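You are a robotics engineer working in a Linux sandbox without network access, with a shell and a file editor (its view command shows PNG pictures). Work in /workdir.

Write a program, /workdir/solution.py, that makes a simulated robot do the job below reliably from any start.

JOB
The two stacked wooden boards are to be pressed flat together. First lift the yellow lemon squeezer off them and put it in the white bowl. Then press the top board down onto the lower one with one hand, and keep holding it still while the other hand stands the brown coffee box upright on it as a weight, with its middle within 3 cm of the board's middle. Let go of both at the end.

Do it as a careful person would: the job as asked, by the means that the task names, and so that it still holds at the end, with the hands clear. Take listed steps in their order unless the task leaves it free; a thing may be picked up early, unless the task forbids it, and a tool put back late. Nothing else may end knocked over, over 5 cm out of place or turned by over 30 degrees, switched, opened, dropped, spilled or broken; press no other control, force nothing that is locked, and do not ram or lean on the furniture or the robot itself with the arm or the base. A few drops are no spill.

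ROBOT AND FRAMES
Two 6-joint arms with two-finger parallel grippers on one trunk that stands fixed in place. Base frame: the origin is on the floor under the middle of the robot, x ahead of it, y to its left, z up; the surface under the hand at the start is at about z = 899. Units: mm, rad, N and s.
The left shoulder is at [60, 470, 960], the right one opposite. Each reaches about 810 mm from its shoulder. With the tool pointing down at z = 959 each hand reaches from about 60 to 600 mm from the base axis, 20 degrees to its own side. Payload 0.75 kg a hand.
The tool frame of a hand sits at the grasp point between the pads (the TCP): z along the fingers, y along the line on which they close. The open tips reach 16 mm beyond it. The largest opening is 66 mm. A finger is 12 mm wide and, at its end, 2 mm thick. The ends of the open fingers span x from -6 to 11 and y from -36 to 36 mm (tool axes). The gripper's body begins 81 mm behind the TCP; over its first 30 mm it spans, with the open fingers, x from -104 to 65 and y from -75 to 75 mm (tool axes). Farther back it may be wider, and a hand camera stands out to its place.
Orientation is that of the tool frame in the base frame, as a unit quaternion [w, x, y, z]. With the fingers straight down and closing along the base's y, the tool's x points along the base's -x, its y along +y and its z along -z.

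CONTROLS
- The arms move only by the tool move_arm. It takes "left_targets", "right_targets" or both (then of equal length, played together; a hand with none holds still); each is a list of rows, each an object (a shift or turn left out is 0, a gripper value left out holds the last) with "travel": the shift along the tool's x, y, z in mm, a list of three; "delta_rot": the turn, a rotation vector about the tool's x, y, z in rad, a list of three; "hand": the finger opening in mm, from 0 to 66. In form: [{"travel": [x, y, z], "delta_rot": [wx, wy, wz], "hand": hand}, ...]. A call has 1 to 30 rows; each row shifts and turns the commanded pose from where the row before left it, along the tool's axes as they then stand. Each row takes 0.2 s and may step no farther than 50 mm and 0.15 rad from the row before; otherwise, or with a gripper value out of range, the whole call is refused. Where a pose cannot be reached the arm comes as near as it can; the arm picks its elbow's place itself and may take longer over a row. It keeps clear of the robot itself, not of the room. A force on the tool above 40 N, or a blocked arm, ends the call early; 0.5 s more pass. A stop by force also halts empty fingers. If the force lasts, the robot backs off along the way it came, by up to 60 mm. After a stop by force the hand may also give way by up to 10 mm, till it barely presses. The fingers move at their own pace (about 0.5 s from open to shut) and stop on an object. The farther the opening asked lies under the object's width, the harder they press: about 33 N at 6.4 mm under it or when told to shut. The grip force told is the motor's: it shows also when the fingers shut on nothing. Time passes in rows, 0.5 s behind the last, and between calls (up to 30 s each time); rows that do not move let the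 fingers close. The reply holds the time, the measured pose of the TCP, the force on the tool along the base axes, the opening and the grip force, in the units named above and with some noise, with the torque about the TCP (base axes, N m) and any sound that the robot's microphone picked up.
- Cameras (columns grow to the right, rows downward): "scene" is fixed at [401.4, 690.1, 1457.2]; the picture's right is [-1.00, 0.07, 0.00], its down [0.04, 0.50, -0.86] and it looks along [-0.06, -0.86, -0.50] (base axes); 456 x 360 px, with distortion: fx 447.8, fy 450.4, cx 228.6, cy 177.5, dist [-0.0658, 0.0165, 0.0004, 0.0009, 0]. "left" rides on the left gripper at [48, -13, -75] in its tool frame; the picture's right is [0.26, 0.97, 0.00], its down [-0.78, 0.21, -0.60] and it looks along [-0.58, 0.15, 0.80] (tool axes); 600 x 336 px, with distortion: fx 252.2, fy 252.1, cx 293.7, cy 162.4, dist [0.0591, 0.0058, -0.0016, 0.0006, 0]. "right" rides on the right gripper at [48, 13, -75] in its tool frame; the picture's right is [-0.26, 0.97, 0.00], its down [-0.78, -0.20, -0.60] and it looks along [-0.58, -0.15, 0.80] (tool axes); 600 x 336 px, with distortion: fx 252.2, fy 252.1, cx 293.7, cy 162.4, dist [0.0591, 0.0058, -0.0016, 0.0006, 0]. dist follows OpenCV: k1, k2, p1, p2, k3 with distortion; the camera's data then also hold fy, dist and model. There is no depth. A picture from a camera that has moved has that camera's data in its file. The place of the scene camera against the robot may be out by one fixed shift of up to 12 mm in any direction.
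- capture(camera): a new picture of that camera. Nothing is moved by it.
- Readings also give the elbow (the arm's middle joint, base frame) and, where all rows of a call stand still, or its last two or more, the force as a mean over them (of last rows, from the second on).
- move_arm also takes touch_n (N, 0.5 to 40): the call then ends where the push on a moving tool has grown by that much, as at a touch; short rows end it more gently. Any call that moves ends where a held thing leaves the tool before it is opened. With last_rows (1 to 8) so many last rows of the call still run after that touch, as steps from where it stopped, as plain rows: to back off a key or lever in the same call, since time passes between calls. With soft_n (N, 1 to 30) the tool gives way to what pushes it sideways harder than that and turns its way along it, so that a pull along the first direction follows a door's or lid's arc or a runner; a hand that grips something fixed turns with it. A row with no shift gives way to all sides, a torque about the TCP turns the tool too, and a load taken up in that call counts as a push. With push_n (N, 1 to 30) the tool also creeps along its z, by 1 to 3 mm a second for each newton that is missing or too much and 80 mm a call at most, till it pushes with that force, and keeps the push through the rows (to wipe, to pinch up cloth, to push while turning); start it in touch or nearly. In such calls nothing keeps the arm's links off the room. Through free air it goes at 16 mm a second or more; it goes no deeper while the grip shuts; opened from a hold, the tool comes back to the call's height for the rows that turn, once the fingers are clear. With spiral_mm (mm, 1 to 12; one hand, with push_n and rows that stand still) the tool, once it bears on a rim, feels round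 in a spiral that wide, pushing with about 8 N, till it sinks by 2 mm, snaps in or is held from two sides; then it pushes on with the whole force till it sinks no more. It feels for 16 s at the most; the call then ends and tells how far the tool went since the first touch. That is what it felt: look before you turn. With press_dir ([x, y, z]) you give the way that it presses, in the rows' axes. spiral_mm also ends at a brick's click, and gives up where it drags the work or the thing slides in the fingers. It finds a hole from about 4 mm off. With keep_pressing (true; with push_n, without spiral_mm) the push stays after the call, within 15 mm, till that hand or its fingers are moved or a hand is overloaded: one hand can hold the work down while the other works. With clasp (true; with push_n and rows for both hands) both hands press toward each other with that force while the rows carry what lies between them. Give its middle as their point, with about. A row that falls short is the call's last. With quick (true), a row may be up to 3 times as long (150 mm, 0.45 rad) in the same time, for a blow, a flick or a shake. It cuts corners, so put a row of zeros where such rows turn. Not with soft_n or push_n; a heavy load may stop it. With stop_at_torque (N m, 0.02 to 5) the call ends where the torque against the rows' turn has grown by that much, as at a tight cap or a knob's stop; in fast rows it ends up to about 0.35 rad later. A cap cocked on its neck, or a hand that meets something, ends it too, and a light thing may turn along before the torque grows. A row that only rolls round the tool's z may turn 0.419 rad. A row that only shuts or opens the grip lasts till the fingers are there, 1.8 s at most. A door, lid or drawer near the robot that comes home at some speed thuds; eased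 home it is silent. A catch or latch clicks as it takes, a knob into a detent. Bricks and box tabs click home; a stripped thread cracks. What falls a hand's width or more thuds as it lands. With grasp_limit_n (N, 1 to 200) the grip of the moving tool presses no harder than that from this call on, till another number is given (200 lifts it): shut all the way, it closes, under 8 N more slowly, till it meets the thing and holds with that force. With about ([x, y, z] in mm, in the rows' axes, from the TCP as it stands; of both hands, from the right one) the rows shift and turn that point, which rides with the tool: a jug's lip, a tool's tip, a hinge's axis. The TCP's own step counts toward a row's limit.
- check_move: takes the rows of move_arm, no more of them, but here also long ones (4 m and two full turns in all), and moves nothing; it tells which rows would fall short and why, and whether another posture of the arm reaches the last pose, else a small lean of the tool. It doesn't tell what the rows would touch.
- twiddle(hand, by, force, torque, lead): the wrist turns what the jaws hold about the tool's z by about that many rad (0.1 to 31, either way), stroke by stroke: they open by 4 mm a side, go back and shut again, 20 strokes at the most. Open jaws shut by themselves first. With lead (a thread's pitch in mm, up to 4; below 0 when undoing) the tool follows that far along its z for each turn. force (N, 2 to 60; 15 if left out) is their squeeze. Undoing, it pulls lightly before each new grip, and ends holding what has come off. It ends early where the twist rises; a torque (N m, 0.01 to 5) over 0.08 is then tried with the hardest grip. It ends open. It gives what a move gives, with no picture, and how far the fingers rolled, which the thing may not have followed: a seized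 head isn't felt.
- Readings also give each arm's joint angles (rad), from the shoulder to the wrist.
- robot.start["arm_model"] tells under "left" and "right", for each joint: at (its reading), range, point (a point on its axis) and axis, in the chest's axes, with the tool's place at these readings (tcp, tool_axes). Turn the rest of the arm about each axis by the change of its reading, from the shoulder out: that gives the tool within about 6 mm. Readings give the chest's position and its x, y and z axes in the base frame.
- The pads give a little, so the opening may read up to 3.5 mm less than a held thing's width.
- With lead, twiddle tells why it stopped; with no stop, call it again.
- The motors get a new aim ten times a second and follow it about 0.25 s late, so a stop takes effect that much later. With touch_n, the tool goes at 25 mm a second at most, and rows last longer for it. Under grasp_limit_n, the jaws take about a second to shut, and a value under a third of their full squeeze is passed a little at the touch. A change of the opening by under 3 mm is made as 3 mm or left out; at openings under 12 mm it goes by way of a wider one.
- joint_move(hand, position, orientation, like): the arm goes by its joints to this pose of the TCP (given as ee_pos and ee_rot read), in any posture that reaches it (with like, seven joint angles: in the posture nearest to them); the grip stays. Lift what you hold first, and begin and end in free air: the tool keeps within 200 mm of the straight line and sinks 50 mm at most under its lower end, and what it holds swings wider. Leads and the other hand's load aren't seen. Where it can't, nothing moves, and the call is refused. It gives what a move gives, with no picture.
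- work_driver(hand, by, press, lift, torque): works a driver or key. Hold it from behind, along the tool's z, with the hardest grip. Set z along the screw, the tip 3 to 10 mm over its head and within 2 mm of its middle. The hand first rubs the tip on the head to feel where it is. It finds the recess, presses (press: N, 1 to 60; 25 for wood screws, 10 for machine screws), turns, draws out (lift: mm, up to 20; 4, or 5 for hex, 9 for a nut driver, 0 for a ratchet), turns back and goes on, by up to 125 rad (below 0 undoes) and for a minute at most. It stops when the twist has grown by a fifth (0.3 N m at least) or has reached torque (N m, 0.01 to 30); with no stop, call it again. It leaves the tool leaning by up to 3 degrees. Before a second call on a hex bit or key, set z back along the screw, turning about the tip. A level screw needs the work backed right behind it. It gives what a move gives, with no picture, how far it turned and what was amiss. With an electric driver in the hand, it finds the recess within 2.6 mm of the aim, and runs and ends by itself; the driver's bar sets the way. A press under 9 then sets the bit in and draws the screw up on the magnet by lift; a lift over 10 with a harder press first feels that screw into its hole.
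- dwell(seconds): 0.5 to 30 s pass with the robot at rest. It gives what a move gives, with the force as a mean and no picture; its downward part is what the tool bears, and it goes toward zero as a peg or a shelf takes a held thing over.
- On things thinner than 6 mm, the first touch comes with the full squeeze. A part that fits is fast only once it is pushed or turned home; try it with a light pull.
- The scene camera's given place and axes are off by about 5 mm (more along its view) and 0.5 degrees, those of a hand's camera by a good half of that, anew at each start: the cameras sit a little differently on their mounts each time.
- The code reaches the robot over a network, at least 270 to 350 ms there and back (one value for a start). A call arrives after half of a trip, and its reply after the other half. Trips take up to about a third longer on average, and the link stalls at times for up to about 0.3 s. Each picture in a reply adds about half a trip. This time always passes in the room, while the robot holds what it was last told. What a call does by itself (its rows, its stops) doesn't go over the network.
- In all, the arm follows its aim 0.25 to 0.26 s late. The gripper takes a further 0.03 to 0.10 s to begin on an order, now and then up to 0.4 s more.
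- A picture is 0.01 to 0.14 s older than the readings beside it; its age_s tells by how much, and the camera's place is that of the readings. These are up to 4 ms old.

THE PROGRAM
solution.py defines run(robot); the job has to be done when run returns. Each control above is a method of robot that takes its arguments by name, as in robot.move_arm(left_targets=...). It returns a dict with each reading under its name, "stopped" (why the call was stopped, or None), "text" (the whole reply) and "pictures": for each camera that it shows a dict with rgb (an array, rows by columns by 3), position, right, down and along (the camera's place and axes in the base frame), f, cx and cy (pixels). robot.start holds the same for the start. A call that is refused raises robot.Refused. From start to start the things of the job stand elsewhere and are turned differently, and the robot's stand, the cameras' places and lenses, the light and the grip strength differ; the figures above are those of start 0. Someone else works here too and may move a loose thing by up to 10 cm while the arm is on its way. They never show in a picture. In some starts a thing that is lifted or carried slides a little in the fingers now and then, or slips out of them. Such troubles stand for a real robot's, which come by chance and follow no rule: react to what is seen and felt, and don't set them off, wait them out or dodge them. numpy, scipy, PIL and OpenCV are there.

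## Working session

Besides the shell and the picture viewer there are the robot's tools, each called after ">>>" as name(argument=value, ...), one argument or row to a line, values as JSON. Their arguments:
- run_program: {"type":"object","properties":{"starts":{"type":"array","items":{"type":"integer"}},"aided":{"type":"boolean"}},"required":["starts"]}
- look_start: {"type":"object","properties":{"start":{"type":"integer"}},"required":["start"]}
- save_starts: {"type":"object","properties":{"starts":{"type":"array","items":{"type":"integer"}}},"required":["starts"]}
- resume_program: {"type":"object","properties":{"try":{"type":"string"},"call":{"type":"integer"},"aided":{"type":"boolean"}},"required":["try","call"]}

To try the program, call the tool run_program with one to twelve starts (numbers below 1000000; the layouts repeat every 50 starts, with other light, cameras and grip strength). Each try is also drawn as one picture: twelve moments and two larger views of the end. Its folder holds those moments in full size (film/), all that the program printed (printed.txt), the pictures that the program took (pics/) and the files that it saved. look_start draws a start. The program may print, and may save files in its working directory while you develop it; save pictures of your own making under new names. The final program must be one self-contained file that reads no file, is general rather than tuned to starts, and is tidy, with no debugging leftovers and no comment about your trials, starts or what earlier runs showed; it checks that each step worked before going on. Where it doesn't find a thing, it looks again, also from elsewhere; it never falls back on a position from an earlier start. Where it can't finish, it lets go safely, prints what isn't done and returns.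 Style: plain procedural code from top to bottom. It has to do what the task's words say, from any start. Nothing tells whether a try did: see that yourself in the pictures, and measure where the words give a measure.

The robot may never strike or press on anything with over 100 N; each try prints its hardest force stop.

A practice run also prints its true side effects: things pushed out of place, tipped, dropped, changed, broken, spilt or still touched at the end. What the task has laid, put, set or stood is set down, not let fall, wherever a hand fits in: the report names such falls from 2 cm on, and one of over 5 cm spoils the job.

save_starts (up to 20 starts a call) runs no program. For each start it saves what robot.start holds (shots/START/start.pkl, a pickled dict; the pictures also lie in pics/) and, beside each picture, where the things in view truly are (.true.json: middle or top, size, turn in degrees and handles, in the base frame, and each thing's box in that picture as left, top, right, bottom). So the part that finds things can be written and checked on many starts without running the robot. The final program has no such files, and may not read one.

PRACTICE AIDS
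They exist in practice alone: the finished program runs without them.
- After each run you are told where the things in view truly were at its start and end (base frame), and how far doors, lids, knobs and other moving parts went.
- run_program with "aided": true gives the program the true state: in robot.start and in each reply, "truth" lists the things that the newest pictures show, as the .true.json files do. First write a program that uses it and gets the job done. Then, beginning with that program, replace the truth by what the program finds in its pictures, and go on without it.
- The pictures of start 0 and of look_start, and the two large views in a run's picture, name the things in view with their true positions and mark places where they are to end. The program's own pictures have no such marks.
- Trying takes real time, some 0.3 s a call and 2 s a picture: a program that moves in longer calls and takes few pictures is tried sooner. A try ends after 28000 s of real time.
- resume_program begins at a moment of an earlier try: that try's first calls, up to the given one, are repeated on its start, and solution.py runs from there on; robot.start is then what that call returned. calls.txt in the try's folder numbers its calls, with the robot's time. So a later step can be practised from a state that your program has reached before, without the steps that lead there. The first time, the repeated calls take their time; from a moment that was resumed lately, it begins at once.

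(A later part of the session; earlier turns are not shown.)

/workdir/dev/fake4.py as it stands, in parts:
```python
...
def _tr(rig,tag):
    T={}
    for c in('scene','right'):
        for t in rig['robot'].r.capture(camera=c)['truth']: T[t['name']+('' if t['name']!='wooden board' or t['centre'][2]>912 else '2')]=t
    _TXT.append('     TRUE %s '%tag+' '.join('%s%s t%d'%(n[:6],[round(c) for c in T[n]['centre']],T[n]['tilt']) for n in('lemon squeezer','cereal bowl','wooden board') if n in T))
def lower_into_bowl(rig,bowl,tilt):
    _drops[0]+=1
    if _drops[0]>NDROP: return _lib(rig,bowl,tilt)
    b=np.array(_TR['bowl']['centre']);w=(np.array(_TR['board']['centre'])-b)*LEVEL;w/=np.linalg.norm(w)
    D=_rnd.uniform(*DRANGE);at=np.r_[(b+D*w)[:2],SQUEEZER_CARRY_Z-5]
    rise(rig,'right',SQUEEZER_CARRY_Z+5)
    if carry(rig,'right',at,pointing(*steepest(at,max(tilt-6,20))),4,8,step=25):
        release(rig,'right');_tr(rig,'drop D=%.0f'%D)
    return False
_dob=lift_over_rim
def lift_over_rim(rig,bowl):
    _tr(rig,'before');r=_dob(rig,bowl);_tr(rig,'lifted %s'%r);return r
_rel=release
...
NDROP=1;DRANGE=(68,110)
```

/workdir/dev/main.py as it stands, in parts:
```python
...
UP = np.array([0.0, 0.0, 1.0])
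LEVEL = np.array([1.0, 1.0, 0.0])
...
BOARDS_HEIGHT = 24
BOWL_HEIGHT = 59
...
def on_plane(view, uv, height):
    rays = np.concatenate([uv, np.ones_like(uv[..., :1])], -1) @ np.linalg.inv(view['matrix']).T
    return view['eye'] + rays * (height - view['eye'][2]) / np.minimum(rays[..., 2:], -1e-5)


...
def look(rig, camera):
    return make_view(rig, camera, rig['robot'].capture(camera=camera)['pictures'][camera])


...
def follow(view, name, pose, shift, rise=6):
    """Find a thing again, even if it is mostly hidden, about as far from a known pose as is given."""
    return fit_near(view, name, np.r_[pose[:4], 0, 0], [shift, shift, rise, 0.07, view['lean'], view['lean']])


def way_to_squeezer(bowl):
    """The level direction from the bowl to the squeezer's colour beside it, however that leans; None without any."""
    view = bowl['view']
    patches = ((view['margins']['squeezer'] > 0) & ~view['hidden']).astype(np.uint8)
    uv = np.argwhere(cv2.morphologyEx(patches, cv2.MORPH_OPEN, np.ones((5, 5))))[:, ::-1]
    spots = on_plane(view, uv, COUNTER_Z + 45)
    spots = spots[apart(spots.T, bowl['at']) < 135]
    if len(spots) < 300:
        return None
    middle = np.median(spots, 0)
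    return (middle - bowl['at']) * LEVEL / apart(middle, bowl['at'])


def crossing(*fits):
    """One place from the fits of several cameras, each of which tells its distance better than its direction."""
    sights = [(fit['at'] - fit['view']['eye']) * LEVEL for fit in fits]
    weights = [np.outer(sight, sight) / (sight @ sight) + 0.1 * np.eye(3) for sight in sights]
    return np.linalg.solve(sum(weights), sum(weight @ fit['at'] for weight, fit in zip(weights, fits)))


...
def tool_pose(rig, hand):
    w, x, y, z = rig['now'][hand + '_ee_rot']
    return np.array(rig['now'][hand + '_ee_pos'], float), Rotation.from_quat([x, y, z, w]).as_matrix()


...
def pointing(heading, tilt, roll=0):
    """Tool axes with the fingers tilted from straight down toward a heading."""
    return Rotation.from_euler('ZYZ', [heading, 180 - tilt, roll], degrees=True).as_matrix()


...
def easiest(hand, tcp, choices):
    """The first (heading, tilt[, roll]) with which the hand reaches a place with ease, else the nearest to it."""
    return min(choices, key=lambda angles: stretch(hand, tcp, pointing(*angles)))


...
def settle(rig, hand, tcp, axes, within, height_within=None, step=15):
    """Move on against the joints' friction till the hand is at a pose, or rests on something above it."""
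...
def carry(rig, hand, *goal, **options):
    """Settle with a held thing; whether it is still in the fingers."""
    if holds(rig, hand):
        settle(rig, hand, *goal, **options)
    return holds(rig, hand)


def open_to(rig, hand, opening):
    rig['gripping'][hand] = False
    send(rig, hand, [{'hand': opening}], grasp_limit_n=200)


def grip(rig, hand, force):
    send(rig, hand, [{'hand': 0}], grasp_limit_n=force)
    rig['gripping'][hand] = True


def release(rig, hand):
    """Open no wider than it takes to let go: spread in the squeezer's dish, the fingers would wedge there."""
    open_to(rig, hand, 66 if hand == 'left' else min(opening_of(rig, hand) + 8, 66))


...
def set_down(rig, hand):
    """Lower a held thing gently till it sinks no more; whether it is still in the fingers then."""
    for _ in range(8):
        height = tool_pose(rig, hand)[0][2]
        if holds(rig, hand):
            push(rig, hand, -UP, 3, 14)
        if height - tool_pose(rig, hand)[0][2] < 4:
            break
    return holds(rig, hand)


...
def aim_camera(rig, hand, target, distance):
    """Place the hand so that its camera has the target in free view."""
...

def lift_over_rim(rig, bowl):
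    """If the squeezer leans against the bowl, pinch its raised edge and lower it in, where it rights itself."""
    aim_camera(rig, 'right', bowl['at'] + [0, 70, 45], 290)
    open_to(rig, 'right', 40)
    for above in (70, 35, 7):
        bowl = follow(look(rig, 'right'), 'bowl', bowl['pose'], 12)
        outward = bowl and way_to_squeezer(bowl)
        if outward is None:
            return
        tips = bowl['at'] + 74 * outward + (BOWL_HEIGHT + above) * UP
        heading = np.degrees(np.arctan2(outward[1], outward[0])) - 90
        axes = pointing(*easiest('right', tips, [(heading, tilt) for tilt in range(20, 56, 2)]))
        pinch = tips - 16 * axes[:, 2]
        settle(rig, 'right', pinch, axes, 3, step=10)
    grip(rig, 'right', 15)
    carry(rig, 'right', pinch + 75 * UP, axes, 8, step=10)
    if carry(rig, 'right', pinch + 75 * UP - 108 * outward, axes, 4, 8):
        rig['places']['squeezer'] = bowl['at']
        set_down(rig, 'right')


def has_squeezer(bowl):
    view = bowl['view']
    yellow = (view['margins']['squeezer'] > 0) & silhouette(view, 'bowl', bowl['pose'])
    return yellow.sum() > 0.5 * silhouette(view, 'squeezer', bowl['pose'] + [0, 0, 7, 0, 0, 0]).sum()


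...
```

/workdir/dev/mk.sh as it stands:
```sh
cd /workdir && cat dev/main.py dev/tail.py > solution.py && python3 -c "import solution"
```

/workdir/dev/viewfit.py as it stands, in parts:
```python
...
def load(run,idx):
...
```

```bash
cd /workdir && python3 - <<'E'
import pickle
L=pickle.load(open('runs/036_start59/log.pkl','rb'))
for i in (17,36,37,38,62): print(i,L[i][0],'|',L[i][1]['text'][:700].replace('\n',' / '),'\n')
E
cat dev/exp_slip.py | head -40
```

```text
17 lower_into_bowl:840<put_squeezer_in_bowl:603 | t: 32.5 / left_ee_pos: [251.6, 330.4, 1149.6] / left_ee_rot: [0.038, 0.421, 0.906, -0.021] / left_wrist_force: [3.7, -2.9, 1.6] / left_mean force: [3.17, -2.33, 1.07] / left_ft_torque: [-0.02, -0.04, 0.06] / left_gripper_width: 65.9 / left_grip_force: 0.0 / left_joint angles: [0.604, -0.414, 0.0, 1.679, 0.03, 1.792, -0.258] / left_elbow: [6.0, 507.0, 1259.0] / right_ee_pos: [500.5, -116.3, 1009.5] / right_ee_rot: [0.164, -0.326, 0.929, 0.059] / right_wrist_force: [12.6, 12.1, 1.1] / right_mean force: [15.62, 13.5, 2.35] / right_ft_torque: [-0.02, -0.11, 0.04] / right_gripper_width: 45.6 / right_grip_force: 0.1 / right_joint angles: [0.675, 0.501, 0.0, 1.059, 0.003, 1.229, -0.002] / right_elbow: [213.0, -347.1, 1194.1] / right jo 

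36 cap lower_into_bowl:528<lower_into_bowl:835 | taken 

37 lower_into_bowl:535<lower_into_bowl:835 | t: 64.0 / left_ee_pos: [250.6, 331.2, 1150.2] / left_ee_rot: [0.04, 0.421, 0.906, -0.022] / left_wrist_force: [-1.4, -1.1, 0.2] / left_ft_torque: [0.13, 0.02, 0.03] / left_gripper_width: 65.9 / left_grip_force: 0.0 / left_joint angles: [0.604, -0.417, 0.0, 1.681, 0.031, 1.794, -0.258] / left_elbow: [5.0, 508.0, 1258.0] / right_ee_pos: [508.4, -212.2, 1019.9] / right_ee_rot: [0.173, -0.252, 0.951, 0.052] / right_wrist_force: [-7.5, -4.9, -5.7] / right_ft_torque: [0.25, -0.24, -0.04] / right_gripper_width: 2.1 / right_grip_force: 0.0 / right_joint angles: [0.517, 0.305, 0.0, 1.337, 0.014, 1.136, -0.007] / right_elbow: [187.8, -397.0, 1228.0] / right joints allow a turn about the tool's z of: [2.967, -2.967] / chest position: [0. 

38 rise:436<put_squeezer_in_bowl:608 | t: 65.4 / left_ee_pos: [250.6, 331.2, 1150.2] / left_ee_rot: [0.04, 0.421, 0.906, -0.022] / left_wrist_force: [-0.9, -0.1, 1.0] / left_ft_torque: [0.13, 0.08, 0.05] / left_gripper_width: 65.9 / left_grip_force: 0.1 / left_joint angles: [0.604, -0.417, 0.0, 1.681, 0.031, 1.792, -0.258] / left_elbow: [5.0, 508.0, 1258.0] / right_ee_pos: [508.6, -211.8, 1035.8] / right_ee_rot: [0.171, -0.253, 0.951, 0.052] / right_wrist_force: [-10.4, -5.4, -8.7] / right_ft_torque: [0.1, -0.29, 0.03] / right_gripper_width: 0.0 / right_grip_force: 18.8 / right_joint angles: [0.517, 0.307, 0.0, 1.281, 0.014, 1.194, -0.007] / right_elbow: [187.8, -397.0, 1228.0] / right joints allow a turn about the tool's z of: [2.967, -2.967] / chest position: [0. 

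62 put_squeezer_in_bowl:608 | t: 105.8 / left_ee_pos: [250.6, 331.1, 1150.0] / left_ee_rot: [0.04, 0.421, 0.906, -0.022] / left_wrist_force: [0.7, -0.6, 0.0] / left_mean force: [0.54, -0.4, 0.58] / left_ft_torque: [0.01, -0.02, 0.02] / left_gripper_width: 65.9 / left_grip_force: 0.0 / left_joint angles: [0.604, -0.417, 0.0, 1.681, 0.031, 1.792, -0.258] / left_elbow: [5.0, 508.0, 1258.0] / right_ee_pos: [521.6, -219.2, 928.1] / right_ee_rot: [0.174, -0.24, 0.954, 0.044] / right_wrist_force: [8.7, 4.4, 9.4] / right_mean force: [8.03, 4.35, 9.44] / right_ft_torque: [-0.18, 0.3, -0.02] / right_gripper_width: 46.0 / right_grip_force: 0.6 / right_joint angles: [0.499, 0.398, 0.0, 1.506, -0.002, 0.876, 0.007] / right_elbow: [209.9, -387.9, 1213.0] / right joints al 


def run(robot):
    rig = {'robot': robot, 'now': robot.start, 'mounts': {}, 'tints': {}, 'places': {},
           'gripping': {'left': False, 'right': True}, 'pressing': False}
    for i in range(10):
        tcp,axes=tool_pose(rig,'right')
        move(rig,'right',tcp+9*UP,axes)
        r=robot.capture(camera='right')
        t=[t for t in r['truth'] if 'squeezer' in t['name']]
        print(rig['now']['t'],np.round(tool_pose(rig,'right')[0]),opening_of(rig,'right'),rig['now']['right_grip_force'],t and (t[0]['centre'],t[0]['tilt']),rig['now']['stopped'])
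```

View /workdir/runs/031_start120/film.png

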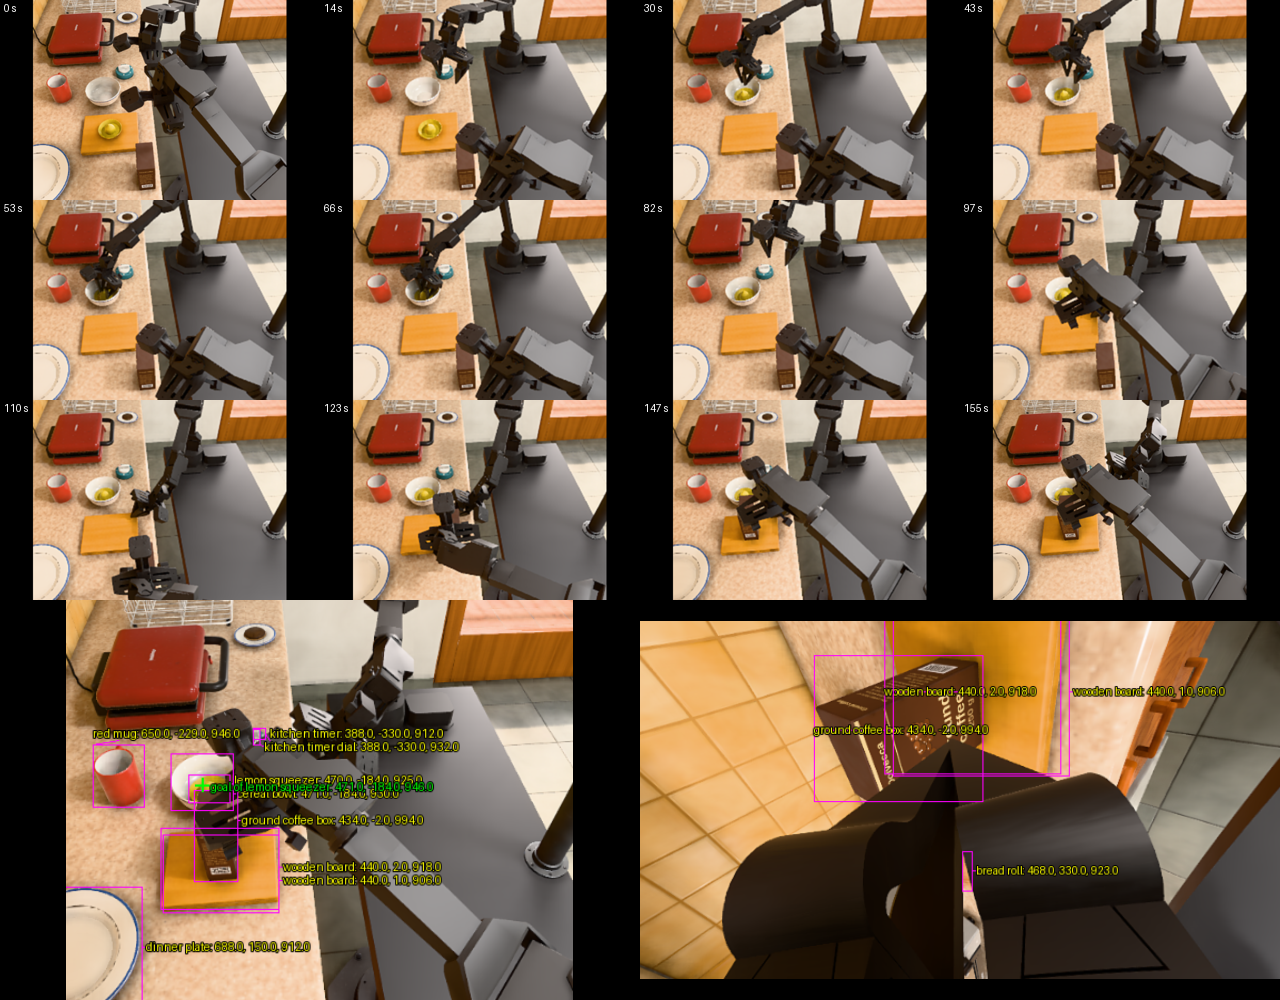

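```bash
cd /workdir && sed -n 28,72p runs/031_start120/trace.txt | sed 's/<[a-z_]*:[0-9]*//; s/box\[.*//' | cut -c1-170; python3 - <<'E'
import pickle
for r,ks in (('031_start120',(15,16)),('036_start59',(17,35,37,38,62,63)),('018_start256',(30,31))):
    L=pickle.load(open(f'runs/{r}/log.pkl','rb'))
    for i in ks: print(r,i,L[i][1].get('sound'),'|',L[i][1]['stopped'])
E
```

```text
12   mv r t23 close_in:481 [438, -1, 950] F[-16, -18, -3] w52.0   
     PEEK before grip [([440.0, 0.0, 942.0], 90.0, 0)]
13   mv r t25 take_squeezer:495 [440, 0, 950] F[-6, -7, 1] w37.3   
14   mv r t27 rise:423 [440, -1, 1019] F[-20, -24, -11] w37.3   
15   mv r t30 lower_into_bowl:509 [459, -181, 1003] F[-2, -2, -1] w17.5  STOP stopped in row 8 (right hand): the held thing left the tool; the commanded pose is now the 
16   mv r t31 rise:423 [459, -182, 1003] F[-4, -4, -4] w0.0   
17   mv r t33 rise:423 [459, -181, 1035] F[-6, -4, -8] w0.0   
18   mv r t34 put_squeezer_in_bowl:560 [459, -181, 1036] F[-5, -4, -7] w65.8   
19   mv r t36 seek:452 [378, -222, 1115] F[1, -2, -8] w65.8   
20 cap right seek:453 squeezer[471, -184, 925] t0 
20     find bowl at [ 460 -185  903] yaw -9 lean [ 2.6 -0.3] seen 1.00 score 0.87 err [-11  -2   3]
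21   mv r t38 seek:452 [375, -222, 1114] F[15, 10, 10] w65.8   
22 cap right seek:453 squeezer[471, -184, 925] t0 
22     find squeezer at [ 466 -178  911] yaw -11 lean [0.6 1.1] seen 0.96 score 0.95 err [-5  6  4]
23   mv r t40 take_squeezer:492 [374, -222, 1114] F[12, 9, 7] w51.8   
24   mv r t43 close_in:471 [430, -202, 1002] F[1, 3, 7] w51.8   
25 cap right close_in:472 squeezer[471, -184, 925] t0 
25     follow squeezer at [ 469 -184  907] yaw -10 lean [1.9 1.1] seen 0.77 score 0.83 shift [ 3.3 -6.  -3.5] err [-2  0  0]
26   mv r t45 close_in:471 [459, -191, 944] F[-14, -8, -1] w51.8   
27   mv r t46 close_in:471 [463, -188, 949] F[-12, -8, -3] w51.8   
28 cap right close_in:472 squeezer[471, -184, 925] t0 
28     follow squeezer at [ 470 -184  907] yaw -10 lean [2.2 1.5] seen 0.52 score 0.67 shift [ 0.6 -0.5 -0.6] err [-1  0  0]
29   mv r t48 close_in:481 [469, -184, 936] F[-14, -8, -1] w51.8   
30   mv r t49 close_in:481 [472, -183, 935] F[-8, -6, 1] w51.8   
31   mv r t50 close_in:481 [472, -183, 934] F[4, 2, 5] w51.8   
32   mv r t51 close_in:481 [471, -184, 932] F[2, 1, 3] w51.8   
     PEEK before grip [([471.0, -184.0, 925.0], 81.0, 0)]
33   mv r t53 take_squeezer:495 [469, -183, 932] F[3, 2, 6] w37.0   
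34   mv r t56 rise:423 [468, -184, 998] F[0, -1, -9] w37.0   
35   mv r t57 rise:423 [468, -184, 1020] F[0, 0, -10] w37.0   
36   mv r t58 lower_into_bowl:509 [462, -184, 1021] F[16, 10, 4] w37.0   
37 cap right lower_into_bowl:511 squeezer[465, -184, 1013] t1 
37     follow bowl at [ 466 -184  902] yaw -9 lean [1.1 0.5] seen 0.18 score 0.39 shift [ 6.2  1.4 -0.8] err [-5  0  2]
38   mv r t61 lower_into_bowl:518 [466, -182, 970] F[2, 2, 6] w37.0   
39   mv r t63 lower_into_bowl:518 [467, -184, 950] F[2, 4, 5] w37.0   
40   mv r t66 set_down:414 [467, -184, 932] F[-2, 0, 5] w36.8 push  
41   mv r t70 set_down:414 [468, -184, 932] F[-4, -2, 3] w36.8 push  
42   mv r t72 put_squeezer_in_bowl:560 [468, -184, 932] F[-2, 0, -1] w44.9   
43   mv r t74 rise:423 [468, -185, 1016] F[-2, 0, -9] w44.9   
44   mv r t76 rise:423 [468, -185, 1040] F[2, 1, -6] w44.9   
45   mv r t77 put_squeezer_in_bowl:560 [468, -185, 1041] F[0, -1, -6] w66.0   
46   mv r t80 seek:452 [375, -224, 1122] F[0, -2, -9] w66.0   
47 cap right seek:453 squeezer[470, -184, 925] t0 
47     find bowl at [ 459 -186  904] yaw 5 lean [ 2.5 -0.3] seen 1.00 score 0.88 err [-12  -2   4]
48   mv r t82 seek:452 [320, -101, 1168] F[-11, -18, -16] w66.0   
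031_start120 15 None | stopped in row 8 (right hand): the held thing left the tool; the commanded pose is now the measured one
031_start120 16 None | None
036_start59 17 None | None
036_start59 35 None | None
036_start59 37 None | stopped in row 1 (right hand): the held thing left the tool; the commanded pose is now the measured one
036_start59 38 None | None
036_start59 62 None | None
036_start59 63 None | None
018_start256 30 None | stopped in row 13 (right hand): the held thing left the tool; the commanded pose is now the measured one
018_start256 31 None | None
```

```bash
cd /workdir && sed -i 's/^NDROP=.*/NDROP=1;DRANGE=(0,10)/' dev/fake4.py && sh dev/mk.sh && cat dev/fake4.py >> solution.py && python3 -c "import solution"
```

```text
(no output)
```

>>> run_program(
  starts=[59,70],
  aided=true,
)

```text
start 59: the program ran to its end; ended at 85 s after 52 calls; force stops 0; side effects: none; picture: runs/037_start59/film.png
truly, at the start (base frame, mm): lemon squeezer middle [490.0, 0.0, 942.0], turned 90.0 degrees; cereal bowl middle [510.0, -200.0, 930.0], turned 90.0 degrees; wooden board middle [490.0, 0.0, 918.0], turned 180.0 degrees; ground coffee box middle [564.0, 205.0, 970.0], turned 90.0 degrees; wooden board middle [490.0, 0.0, 906.0], turned 180.0 degrees; kitchen timer dial middle [438.0, -330.0, 932.0], turned to 0.0 degrees (shut 0.0, open 327.0); kitchen timer middle [438.0, -330.0, 912.0], turned -90.0 degrees; bread roll middle [518.0, 330.0, 923.0]
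truly, at the end (base frame, mm): lemon squeezer middle [508.0, -201.0, 925.0], turned 73.0 degrees; cereal bowl middle [508.0, -201.0, 930.0], turned 90.0 degrees; wooden board middle [490.0, 0.0, 918.0], turned -180.0 degrees; ground coffee box middle [564.0, 205.0, 970.0], turned 90.0 degrees; kitchen timer dial middle [438.0, -330.0, 932.0], turned to 0.0 degrees (shut 0.0, open 327.0); kitchen timer middle [438.0, -330.0, 912.0], turned -90.0 degrees; egg middle [411.0, 510.0, 924.0], turned -121.0 degrees; wooden board middle [490.0, 0.0, 906.0], turned -180.0 degrees; red mug middle [700.0, -229.0, 946.0], turned -85.0 degrees; small egg tray middle [408.0, 530.0, 911.0], turned -90.0 degrees; bread roll middle [518.0, 330.0, 923.0]; egg middle [412.0, 557.0, 924.0], turned -154.0 degrees; dishwasher start button middle [340.0, 450.0, 771.0], slid to -0.0 (shut 0.0, open 2.0); sandwich press plate middle [651.0, -550.0, 993.0], turned to -0.0 degrees (shut 0.0, open 100.0); sandwich press middle [674.0, -550.0, 934.0], turned -90.0 degrees
truly, parts that move: kitchen timer dial turns from 0 (shut) to 327 (open) degrees: 0 at the start, 0 to 0 on the way, 0 at the end; dishwasher start button slides from 0 (shut) to 2 (open) mm: -0 at the start, -0 to -0 on the way, -0 at the end; sandwich press plate turns from 0 (shut) to 100 (open) degrees: -0 at the start, -0 to -0 on the way, -0 at the end; cloth drawer slides from 0 (shut) to 408 (open) mm: -0 at the start, -0 to -0 on the way, -0 at the end
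Not done: press the top board down
Not done: stand the coffee box on the middle of the board

start 70: the program ran to its end; ended at 92 s after 65 calls; force stops 0; side effects: lemon squeezer was dropped, not set down; lemon squeezer was let fall 7 cm into its place; picture: runs/037_start70/film.png
truly, at the start (base frame, mm): lemon squeezer middle [440.0, 0.0, 942.0], turned 90.0 degrees; cereal bowl middle [471.0, -183.0, 930.0], turned 73.0 degrees; wooden board middle [440.0, 0.0, 918.0], turned 180.0 degrees; ground coffee box middle [322.0, 177.0, 970.0], turned 90.0 degrees; wooden board middle [440.0, 0.0, 906.0], turned 180.0 degrees; kitchen timer dial middle [388.0, -330.0, 932.0], turned to 0.0 degrees (shut 0.0, open 327.0); kitchen timer middle [388.0, -330.0, 912.0], turned -90.0 degrees; bread roll middle [468.0, 330.0, 923.0]; red mug middle [650.0, -229.0, 946.0], turned -85.0 degrees
truly, at the end (base frame, mm): lemon squeezer middle [471.0, -183.0, 925.0], turned 76.0 degrees; cereal bowl middle [471.0, -183.0, 930.0], turned 73.0 degrees; wooden board middle [440.0, 0.0, 918.0], turned -180.0 degrees; ground coffee box middle [322.0, 177.0, 970.0], turned 90.0 degrees; kitchen timer dial middle [388.0, -330.0, 932.0], turned to 0.0 degrees (shut 0.0, open 327.0); kitchen timer middle [388.0, -330.0, 912.0], turned -90.0 degrees; egg middle [361.0, 510.0, 924.0], turned -121.0 degrees; wooden board middle [440.0, 0.0, 906.0], turned -180.0 degrees; bread roll middle [468.0, 330.0, 923.0]; red mug middle [650.0, -229.0, 946.0], turned -85.0 degrees; small egg tray middle [358.0, 530.0, 911.0], turned -90.0 degrees; egg middle [362.0, 557.0, 924.0], turned -154.0 degrees; dishwasher start button middle [290.0, 450.0, 771.0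], slid to -0.0 (shut 0.0, open 2.0); sandwich press plate middle [601.0, -550.0, 993.0], turned to -0.0 degrees (shut 0.0, open 100.0); sandwich press middle [624.0, -550.0, 934.0], turned -90.0 degrees
truly, parts that move: kitchen timer dial turns from 0 (shut) to 327 (open) degrees: 0 at the start, 0 to 0 on the way, 0 at the end; dishwasher start button slides from 0 (shut) to 2 (open) mm: -0 at the start, -0 to -0 on the way, -0 at the end; sandwich press plate turns from 0 (shut) to 100 (open) degrees: -0 at the start, -0 to -0 on the way, -0 at the end; cloth drawer slides from 0 (shut) to 408 (open) mm: -0 at the start, -0 to -0 on the way, -0 at the end; mini oven timer dial turns from 0 (shut) to 270 (open) degrees: -0 at the start, -0 to -0 on the way, -0 at the end
Not done: press the top board down
Not done: stand the coffee box on the middle of the board
```

```bash
cd /workdir && for s in 59 70; do echo == $s; grep -v "mv r.*seek\|follow\|PEEK\|cap " runs/037_start$s/trace.txt | sed 's/<[a-z_]*:[0-9]*//; s/box\[.*//; s/cereal.*//' | cut -c1-150 | sed -n '19,90p'; done
```

```text
== 59
10   mv r t20 close_in:484 [488, -13, 953] F[-17, -19, -6] w52.1   
12   mv r t22 close_in:494 [494, -5, 945] F[-21, -22, -4] w52.1   
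13   mv r t23 close_in:494 [496, -2, 942] F[7, 7, 5] w52.1   
14   mv r t24 close_in:494 [494, -4, 940] F[-9, -8, 0] w52.1   
15   mv r t27 take_squeezer:512 [495, -6, 940] F[-21, -23, 0] w37.6   
     TRUE gripped lemon [490, -1, 942] t0 
16   mv r t32 rise:436 [496, -5, 1010] F[7, 8, 5] w0.0  STOP stopped in row 9 (right hand): the held thing left the tool; the commanded pose is now th
17   mv r t33 rise:436 [493, -5, 1026] F[-6, -6, 1] w0.0   
18   mv r t34 put_squeezer_in_bowl:608 [496, -5, 998] F[3, 2, -7] w65.9   
20     find bowl at [ 508 -215  897] yaw 9 lean [-2.1  1.2] seen 1.00 score 0.96 err [ -2 -15  -3]
22     find squeezer at [498 -17 908] yaw 8 lean [-1.4  0.1] seen 1.00 score 0.95 err [  7 -16 -16]
23   mv r t42 take_squeezer:509 [397, -90, 1104] F[-1, -4, 0] w52.1   
24   mv r t45 close_in:484 [464, -49, 984] F[-2, -1, 4] w52.1   
26   mv r t48 close_in:484 [491, -16, 953] F[-20, -22, -6] w52.1   
28   mv r t50 close_in:494 [496, -6, 940] F[-17, -18, -3] w52.1   
29   mv r t52 take_squeezer:512 [497, -5, 941] F[-19, -21, 0] w37.2   
     TRUE gripped lemon [490, -1, 942] t0 
30   mv r t56 rise:436 [496, -5, 1015] F[2, 1, 2] w37.2   
31   mv r t58 lower_into_bowl:526 [511, -212, 1004] F[20, 13, 6] w37.2   
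32   mv r t59 lower_into_bowl:526 [507, -215, 1014] F[19, 12, 5] w37.2   
34   mv r t62 lower_into_bowl:535 [506, -211, 963] F[3, 1, 6] w37.2   
35   mv r t64 lower_into_bowl:535 [505, -210, 937] F[-13, -7, -2] w37.2   
36   mv r t65 lower_into_bowl:535 [505, -210, 940] F[-16, -10, -3] w37.2   
37   mv r t68 set_down:427 [510, -206, 929] F[0, 0, 8] w37.2 push  
38   mv r t72 set_down:427 [510, -206, 929] F[2, 2, 9] w37.2 push  
     TRUE release lemon [506, -203, 928] t5 
39   mv r t75 put_squeezer_in_bowl:608 [510, -206, 927] F[8, 5, 10] w45.4   
40   mv r t78 rise:436 [509, -205, 1012] F[-2, 0, -9] w45.1   
41   mv r t79 rise:436 [508, -206, 1040] F[0, 2, -7] w45.1   
42   mv r t82 put_squeezer_in_bowl:608 [508, -206, 1040] F[3, 0, 2] w65.9   
44     find bowl at [ 506 -216  897] yaw 18 lean [-2.1  1.1] seen 1.00 score 0.81 err [ -2 -15  -3]
== 70
10   mv r t19 put_squeezer_in_bowl:608 [406, -30, 1034] F[0, 1, 2] w66.1   
12     find bowl at [ 461 -184  903] yaw -19 lean [ 2.4 -0.3] seen 0.98 score 0.96 err [-10  -1   3]
14     find squeezer at [482 -22 923] yaw 12 lean [ 1.4 -0.2] seen 1.00 score 0.96 err [-7  2 -1]
15   mv r t26 take_squeezer:509 [396, -98, 1104] F[-10, -11, -8] w52.0   
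16   mv r t28 close_in:484 [453, -50, 1004] F[2, 3, 6] w52.0   
18   mv r t31 close_in:484 [480, -31, 962] F[-14, -14, -4] w52.0   
20   mv r t33 close_in:494 [487, -25, 950] F[-18, -19, -4] w52.0   
21   mv r t35 take_squeezer:512 [488, -24, 950] F[-20, -20, 0] w37.4   
     TRUE gripped lemon [491, -24, 942] t0 
22   mv r t38 rise:436 [489, -24, 1018] F[-22, -24, -11] w37.4   
23   mv r t41 lower_into_bowl:839 [471, -174, 999] F[16, 13, 2] w37.4   
24   mv r t42 lower_into_bowl:839 [470, -178, 1009] F[12, 9, 0] w37.4   
     TRUE release lemon [472, -179, 1002] t2 
25   mv r t44 lower_into_bowl:840 [470, -179, 1010] F[15, 12, 3] w45.4   
     TRUE drop D=6 lemon [471, -183, 925] t0 
26   mv r t46 rise:436 [469, -180, 1033] F[-2, 0, -10] w45.4   
27   mv r t48 put_squeezer_in_bowl:608 [469, -180, 1036] F[-1, -1, -9] w66.1   
29     find bowl at [ 460 -184  903] yaw 21 lean [ 2.4 -0.3] seen 0.99 score 0.85 err [-11  -1   3]
31     find squeezer at [ 466 -178  910] yaw 4 lean [0.7 0.9] seen 0.92 score 0.93 err [-5  5  3]
32   mv r t53 take_squeezer:509 [380, -222, 1119] F[-9, -9, -7] w52.0   
33   mv r t56 close_in:484 [433, -200, 994] F[2, 2, 7] w52.0   
35   mv r t58 close_in:484 [457, -189, 947] F[-12, -10, -2] w52.0   
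36   mv r t59 close_in:484 [462, -186, 953] F[-13, -10, -3] w52.0   
38   mv r t61 close_in:494 [470, -184, 935] F[-10, -6, 1] w52.0   
39   mv r t63 take_squeezer:512 [470, -184, 935] F[-10, -7, -1] w35.8   
     TRUE gripped lemon [472, -184, 925] t0 
40   mv r t67 rise:436 [471, -184, 1000] F[-1, 0, -9] w35.8   
41   mv r t68 rise:436 [470, -184, 1020] F[-1, 0, -9] w35.8   
42   mv r t69 lower_into_bowl:526 [463, -184, 1021] F[18, 10, 4] w35.8   
44   mv r t72 lower_into_bowl:535 [465, -180, 969] F[3, 0, 6] w35.8   
45   mv r t74 lower_into_bowl:535 [465, -182, 950] F[2, 2, 6] w35.8   
46   mv r t77 set_down:427 [467, -182, 937] F[2, 2, 8] w35.6 push  
47   mv r t81 set_down:427 [467, -182, 937] F[2, 1, 9] w35.6 push  
     TRUE release lemon [469, -182, 927] t3 
48   mv r t84 put_squeezer_in_bowl:608 [466, -182, 937] F[-5, -4, -2] w43.7   
49   mv r t86 rise:436 [467, -182, 1014] F[-1, 1, -9] w43.7   
50   mv r t88 rise:436 [466, -183, 1040] F[0, 0, -8] w43.7   
51   mv r t89 put_squeezer_in_bowl:608 [466, -183, 1042] F[0, -1, -8] w65.7   
53     find bowl at [ 460 -184  903] yaw 18 lean [ 2.4 -0.4] seen 1.00 score 0.86 err [-11  -1   3]
```

```bash
cd /workdir && ls runs/033_start40/pics | grep png | tr '\n' ' '; python3 - <<'E'
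from PIL import Image,ImageDraw
import glob,pickle
fs=[f for f in sorted(glob.glob('runs/033_start40/pics/*_right.png'))]
ims=[Image.open(f).convert('RGB').rotate(180) for f in (fs[-9],fs[-8],fs[-5])]
for s in (82,120,156):
    t=open(f'runs/036_start{s}/trace.txt').read().split('\n')
    L=pickle.load(open(f'runs/036_start{s}/log.pkl','rb'))
    caps=[l for l in t if ' cap right lift_over' in l and (' t25' in l or ' t26' in l)][:3]
    for l in caps:
        im=Image.fromarray(L[int(l.split()[0])][1]['pictures']['right']['rgb']).rotate(180);ImageDraw.Draw(im).text((3,320),str(s)+' '+l[50:100],fill=(0,255,0));ims.append(im)
S=Image.new('RGB',(600*3,336*4))
for i,im in enumerate(ims): S.paste(im,(600*(i%3),336*(i//3)))
S.save('dev/t.png')
E
```

```text
000_left.png 000_right.png 000_scene.png 004_right.png 007_right.png 010_right.png 013_right.png 016_right.png 027_right.png 029_right.png 030_scene.png 032_right.png 033_scene.png 035_right.png 036_scene.png 038_right.png 039_scene.png 041_right.png 042_scene.png 044_right.png 045_scene.png 047_right.png 048_scene.png 050_right.png 051_scene.png 053_right.png 054_scene.png 
```

View /workdir/dev/t.png

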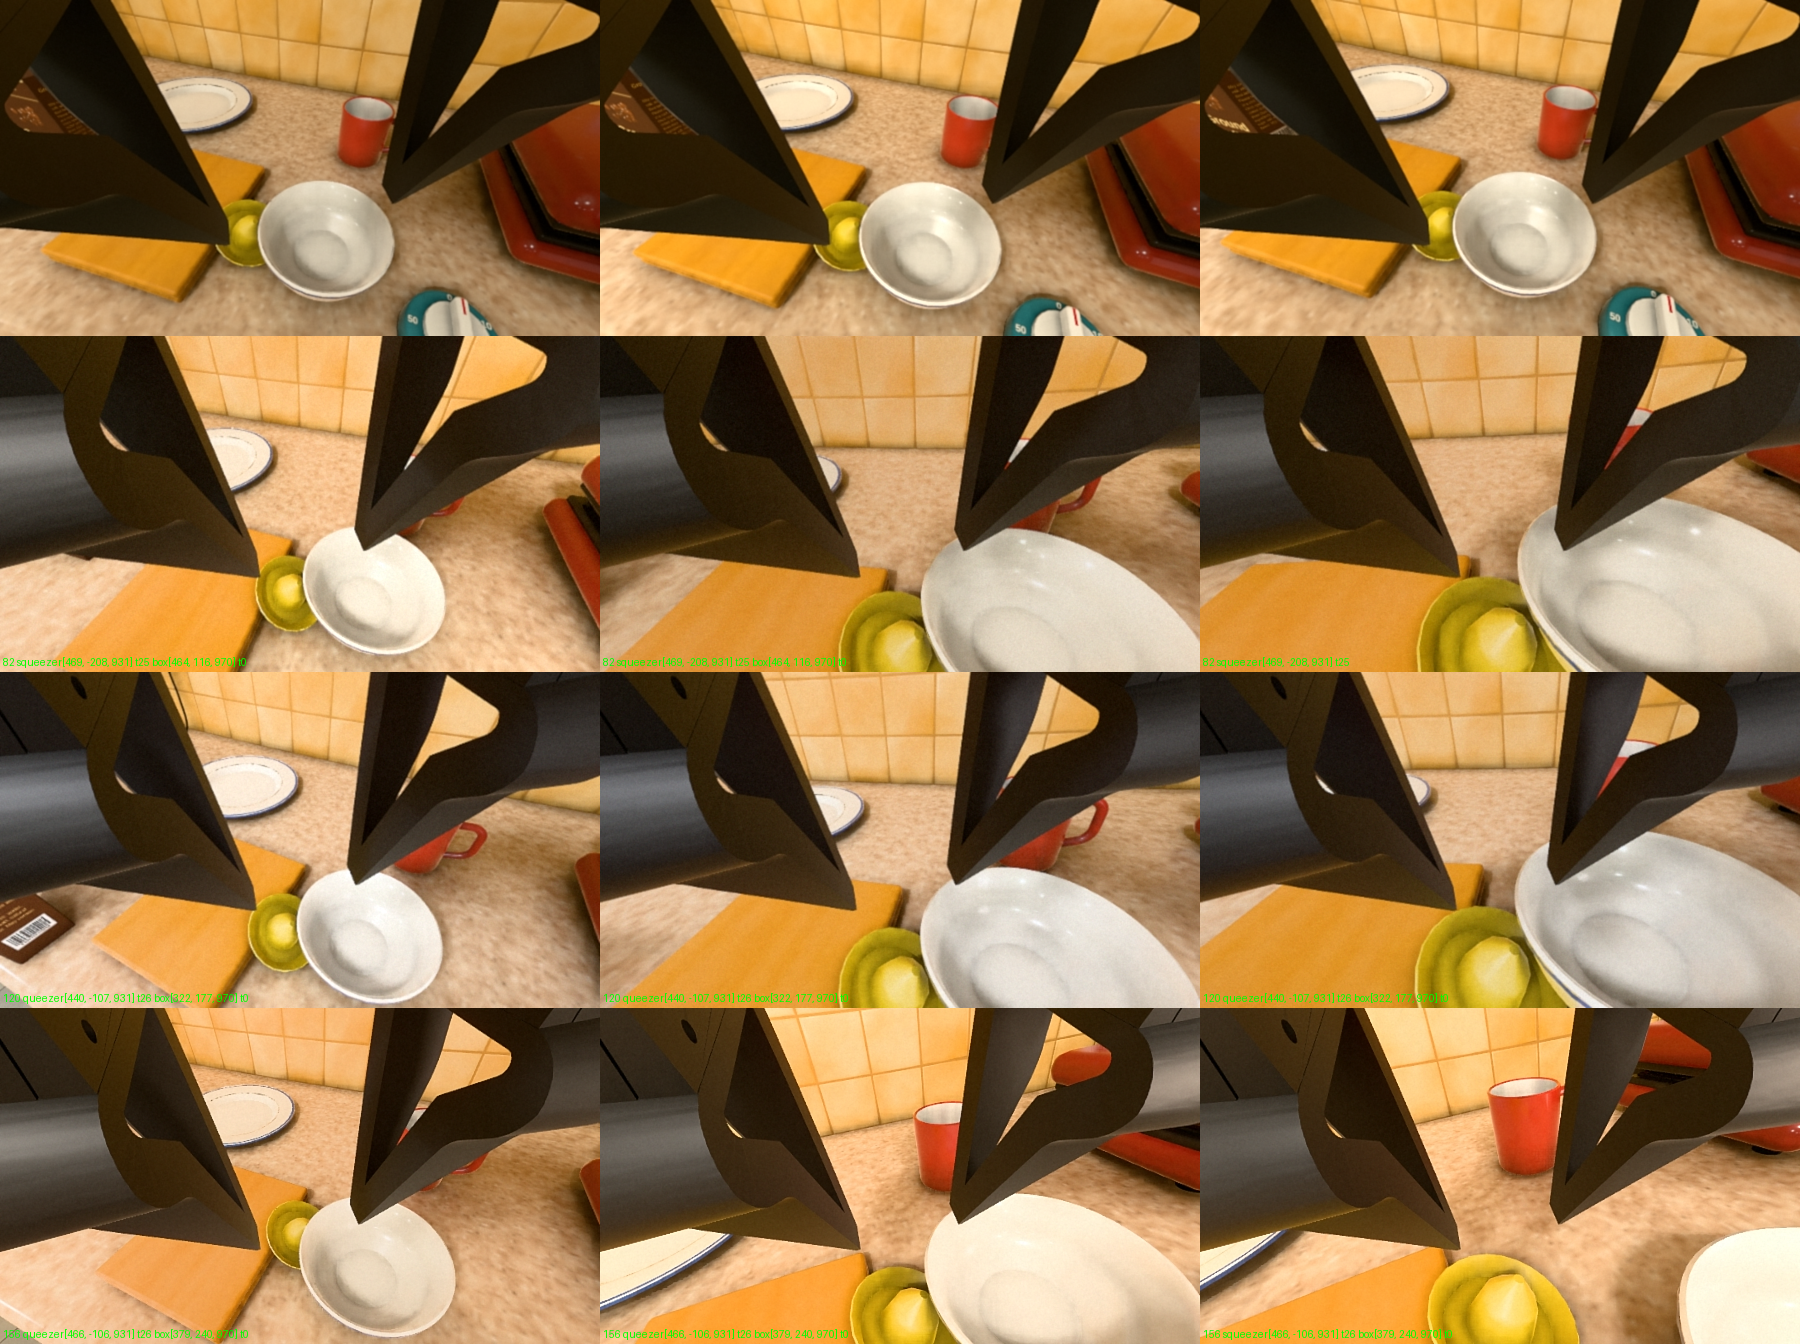

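```bash
cd /workdir && for s in 82 120 110 156; do echo == $s; grep "lift_over_rim\|TRUE" runs/036_start$s/trace.txt | grep -v "cap " | grep -B2 -A3 "TRUE gripped" | sed 's/<[a-z_]*:[0-9]*//; s/wooden.*//' | cut -c1-140 | grep -v "release\|drop\|before"; done
```

```text
== 82
     TRUE gripped lemon [441, -100, 942] t0 cereal[493, -285, 930] t0 
--
107   mv r t144 lift_over_rim:580 [465, -210, 980] F[1, 0, 6] w40.2   
108   mv r t148 lift_over_rim:581 [465, -211, 976] F[-2, -2, 3] w3.5   
     TRUE gripped lemon [467, -202, 933] t31 cereal[488, -276, 930] t0 
109   mv r t151 lift_over_rim:582 [465, -210, 1027] F[2, 2, 1] w0.0  STOP stopped in row 8 (right hand): the held thing left the tool; the c
     TRUE lifted None lemon [455, -199, 933] t32 cereal[486, -273, 930] t0 
== 120
     TRUE gripped lemon [441, -1, 942] t0 cereal[471, -183, 930] t0 
--
72   mv r t101 lift_over_rim:580 [431, -116, 980] F[13, 13, 0] w40.0   
73   mv r t104 lift_over_rim:581 [431, -116, 981] F[8, 10, -1] w0.0   
     TRUE gripped lemon [440, -107, 931] t26 cereal[471, -183, 930] t0 
     TRUE lifted None lemon [440, -107, 931] t26 cereal[471, -183, 930] t0 
--
175   mv r t231 lift_over_rim:580 [432, -116, 978] F[3, 3, -5] w40.0   
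176   mv r t235 lift_over_rim:581 [432, -116, 980] F[7, 7, -2] w0.0   
     TRUE gripped lemon [440, -107, 931] t26 cereal[471, -183, 930] t0 
     TRUE lifted None lemon [440, -107, 931] t26 cereal[471, -183, 930] t0 
--
217   mv r t289 lift_over_rim:580 [431, -114, 978] F[2, 5, 6] w40.0   
218   mv r t292 lift_over_rim:581 [431, -116, 977] F[-4, -4, 2] w0.0   
     TRUE gripped lemon [439, -102, 933] t30 cereal[465, -177, 931] t3 
     TRUE lifted None lemon [439, -102, 933] t30 cereal[465, -177, 931] t3 
== 110
     TRUE gripped lemon [418, 30, 942] t0 cereal[463, -132, 930] t0 
--
61   mv r t90 lift_over_rim:580 [458, -65, 982] F[0, 0, 3] w39.7   
62   mv r t94 lift_over_rim:581 [458, -66, 979] F[2, 4, 3] w0.3   
     TRUE gripped lemon [436, -26, 942] t0 cereal[463, -132, 930] t0 
     TRUE lifted None lemon [436, -26, 942] t0 cereal[463, -132, 930] t0 
     TRUE gripped lemon [437, -26, 942] t0 cereal[460, -134, 930] t0 
     TRUE gripped lemon [439, -28, 942] t0 cereal[458, -138, 930] t0 
== 156
     TRUE gripped lemon [440, 1, 942] t0 cereal[457, -186, 930] t0 
--
57   mv r t84 lift_over_rim:580 [458, -116, 982] F[2, 2, 7] w40.0   
58   mv r t88 lift_over_rim:581 [458, -116, 978] F[-4, -6, -1] w0.7   
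     TRUE gripped lemon [466, -106, 931] t26 cereal[457, -186, 930] t0 
     TRUE lifted None lemon [466, -106, 931] t26 cereal[457, -186, 930] t0 
```

```bash
cd /workdir && python3 - <<'E'
s=open('dev/main.py').read()
a=s.index('def way_to_squeezer');b=s.index('def crossing')
s=s[:a]+'''def squeezer_beside(bowl):
    """The level direction from the bowl to the squeezer's colour beside it, and how far out that goes; else None."""
    view = bowl['view']
    patches = ((view['margins']['squeezer'] > 0) & ~view['hidden']).astype(np.uint8)
    uv = np.argwhere(cv2.morphologyEx(patches, cv2.MORPH_OPEN, np.ones((5, 5))))[:, ::-1]
    spots = (on_plane(view, uv, bowl['at'][2] + 45) - bowl['at']) * LEVEL
    spots = spots[np.linalg.norm(spots, axis=1) < 160]
    if len(spots) < 300:
        return None
    middle = np.median(spots, 0)
    outward = middle / np.linalg.norm(middle)
    return outward, np.percentile(spots @ outward, 99)


'''+s[b:]
a=s.index('def lift_over_rim');b=s.index('def has_squeezer')
s=s[:a]+'''def right_squeezer(rig, bowl, leaning):
    """Take a fallen squeezer by its raised edge and lay it on the board, where it tips onto its foot.

    It is either leaning on the bowl, with that edge over the rim, or lying under the rim, propped up by the board.
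    """
    aim_camera(rig, 'right', bowl['at'] + [0, 80, 45], 290)
    open_to(rig, 'right', 40)
    for above in (65, 30, 0):
        bowl = follow(look(rig, 'right'), 'bowl', bowl['pose'], 12)
        beside = bowl and squeezer_beside(bowl)
        if not beside:
            return
        outward, extent = beside
        radius, height = (74, BOWL_HEIGHT + 6) if leaning else (extent, BOARDS_HEIGHT + 11)
        tips = bowl['at'] + radius * outward + (height + above) * UP
        heading = np.degrees(np.arctan2(outward[1], outward[0])) - 90
        axes = pointing(*easiest('right', tips, [(heading, tilt) for tilt in range(20, 56, 2)]))
        settle(rig, 'right', tips - 16 * axes[:, 2], axes, 3, step=10)
    grip(rig, 'right', 15)
    lifted = tool_pose(rig, 'right')[0] + 35 * outward + 60 * UP
    carry(rig, 'right', lifted, axes, 8, step=10)
    if carry(rig, 'right', np.r_[rig['places']['board'][:2], lifted[2]], axes, 8):
        rig['places']['squeezer'] = rig['places']['board']
        set_down(rig, 'right')


'''+s[b:]
s=s.replace('''    for _ in range(8):
        if not bowl:
            return False
        laid = False''','''    guesses = itertools.cycle((True, False))
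    for _ in range(10):
        if not bowl:
            return False
        laid = False''').replace('lift_over_rim(rig, bowl)','right_squeezer(rig, bowl, leaning=next(guesses))')
open('dev/main.py','w').write(s)
t=open('dev/tail.py').read().replace('lift_over_rim','right_squeezer');open('dev/tail.py','w').write(t)
f=open('dev/fake4.py').read().replace('lift_over_rim(rig,bowl)','right_squeezer(rig,bowl,leaning)').replace('lift_over_rim','right_squeezer').replace("_tr(rig,'before');r=_dob(rig,bowl)","_tr(rig,'before %s'%leaning);r=_dob(rig,bowl,leaning)")
import re
f=re.sub(r'\nNDROP=.*','\nNDROP=1;DRANGE=(95,110)',f)
# stage the drop on the first carry that gets that far
f=f.replace('''    _drops[0]+=1
    if _drops[0]>NDROP''','''    if _drops[0]>=NDROP''').replace("        release(rig,'right');_tr","        _drops[0]+=1;release(rig,'right');_tr")
open('dev/fake4.py','w').write(f)
E
sh dev/mk.sh && cat dev/fake4.py >> solution.py && python3 -c "import solution" && cat dev/fake4.py | sed -n 9,30p
```

```text
    _TXT.append('     TRUE %s '%tag+' '.join('%s%s t%d'%(n[:6],[round(c) for c in T[n]['centre']],T[n]['tilt']) for n in('lemon squeezer','cereal bowl','wooden board') if n in T))
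def lower_into_bowl(rig,bowl,tilt):
    if _drops[0]>=NDROP: return _lib(rig,bowl,tilt)
    b=np.array(_TR['bowl']['centre']);w=(np.array(_TR['board']['centre'])-b)*LEVEL;w/=np.linalg.norm(w)
    D=_rnd.uniform(*DRANGE);at=np.r_[(b+D*w)[:2],SQUEEZER_CARRY_Z-5]
    rise(rig,'right',SQUEEZER_CARRY_Z+5)
    if carry(rig,'right',at,pointing(*steepest(at,max(tilt-6,20))),4,8,step=25):
        _drops[0]+=1;release(rig,'right');_tr(rig,'drop D=%.0f'%D)
    return False
_dob=right_squeezer
def right_squeezer(rig,bowl,leaning):
    _tr(rig,'before %s'%leaning);r=_dob(rig,bowl,leaning);_tr(rig,'lifted %s'%r);return r
_rel=release
def release(rig,hand):
    _tr(rig,'release');_rel(rig,hand)
_grip=grip
def grip(rig,hand,f):
    _grip(rig,hand,f);_tr(rig,'gripped')
def press_board(rig): return False
NDROP=1;DRANGE=(95,110)
```

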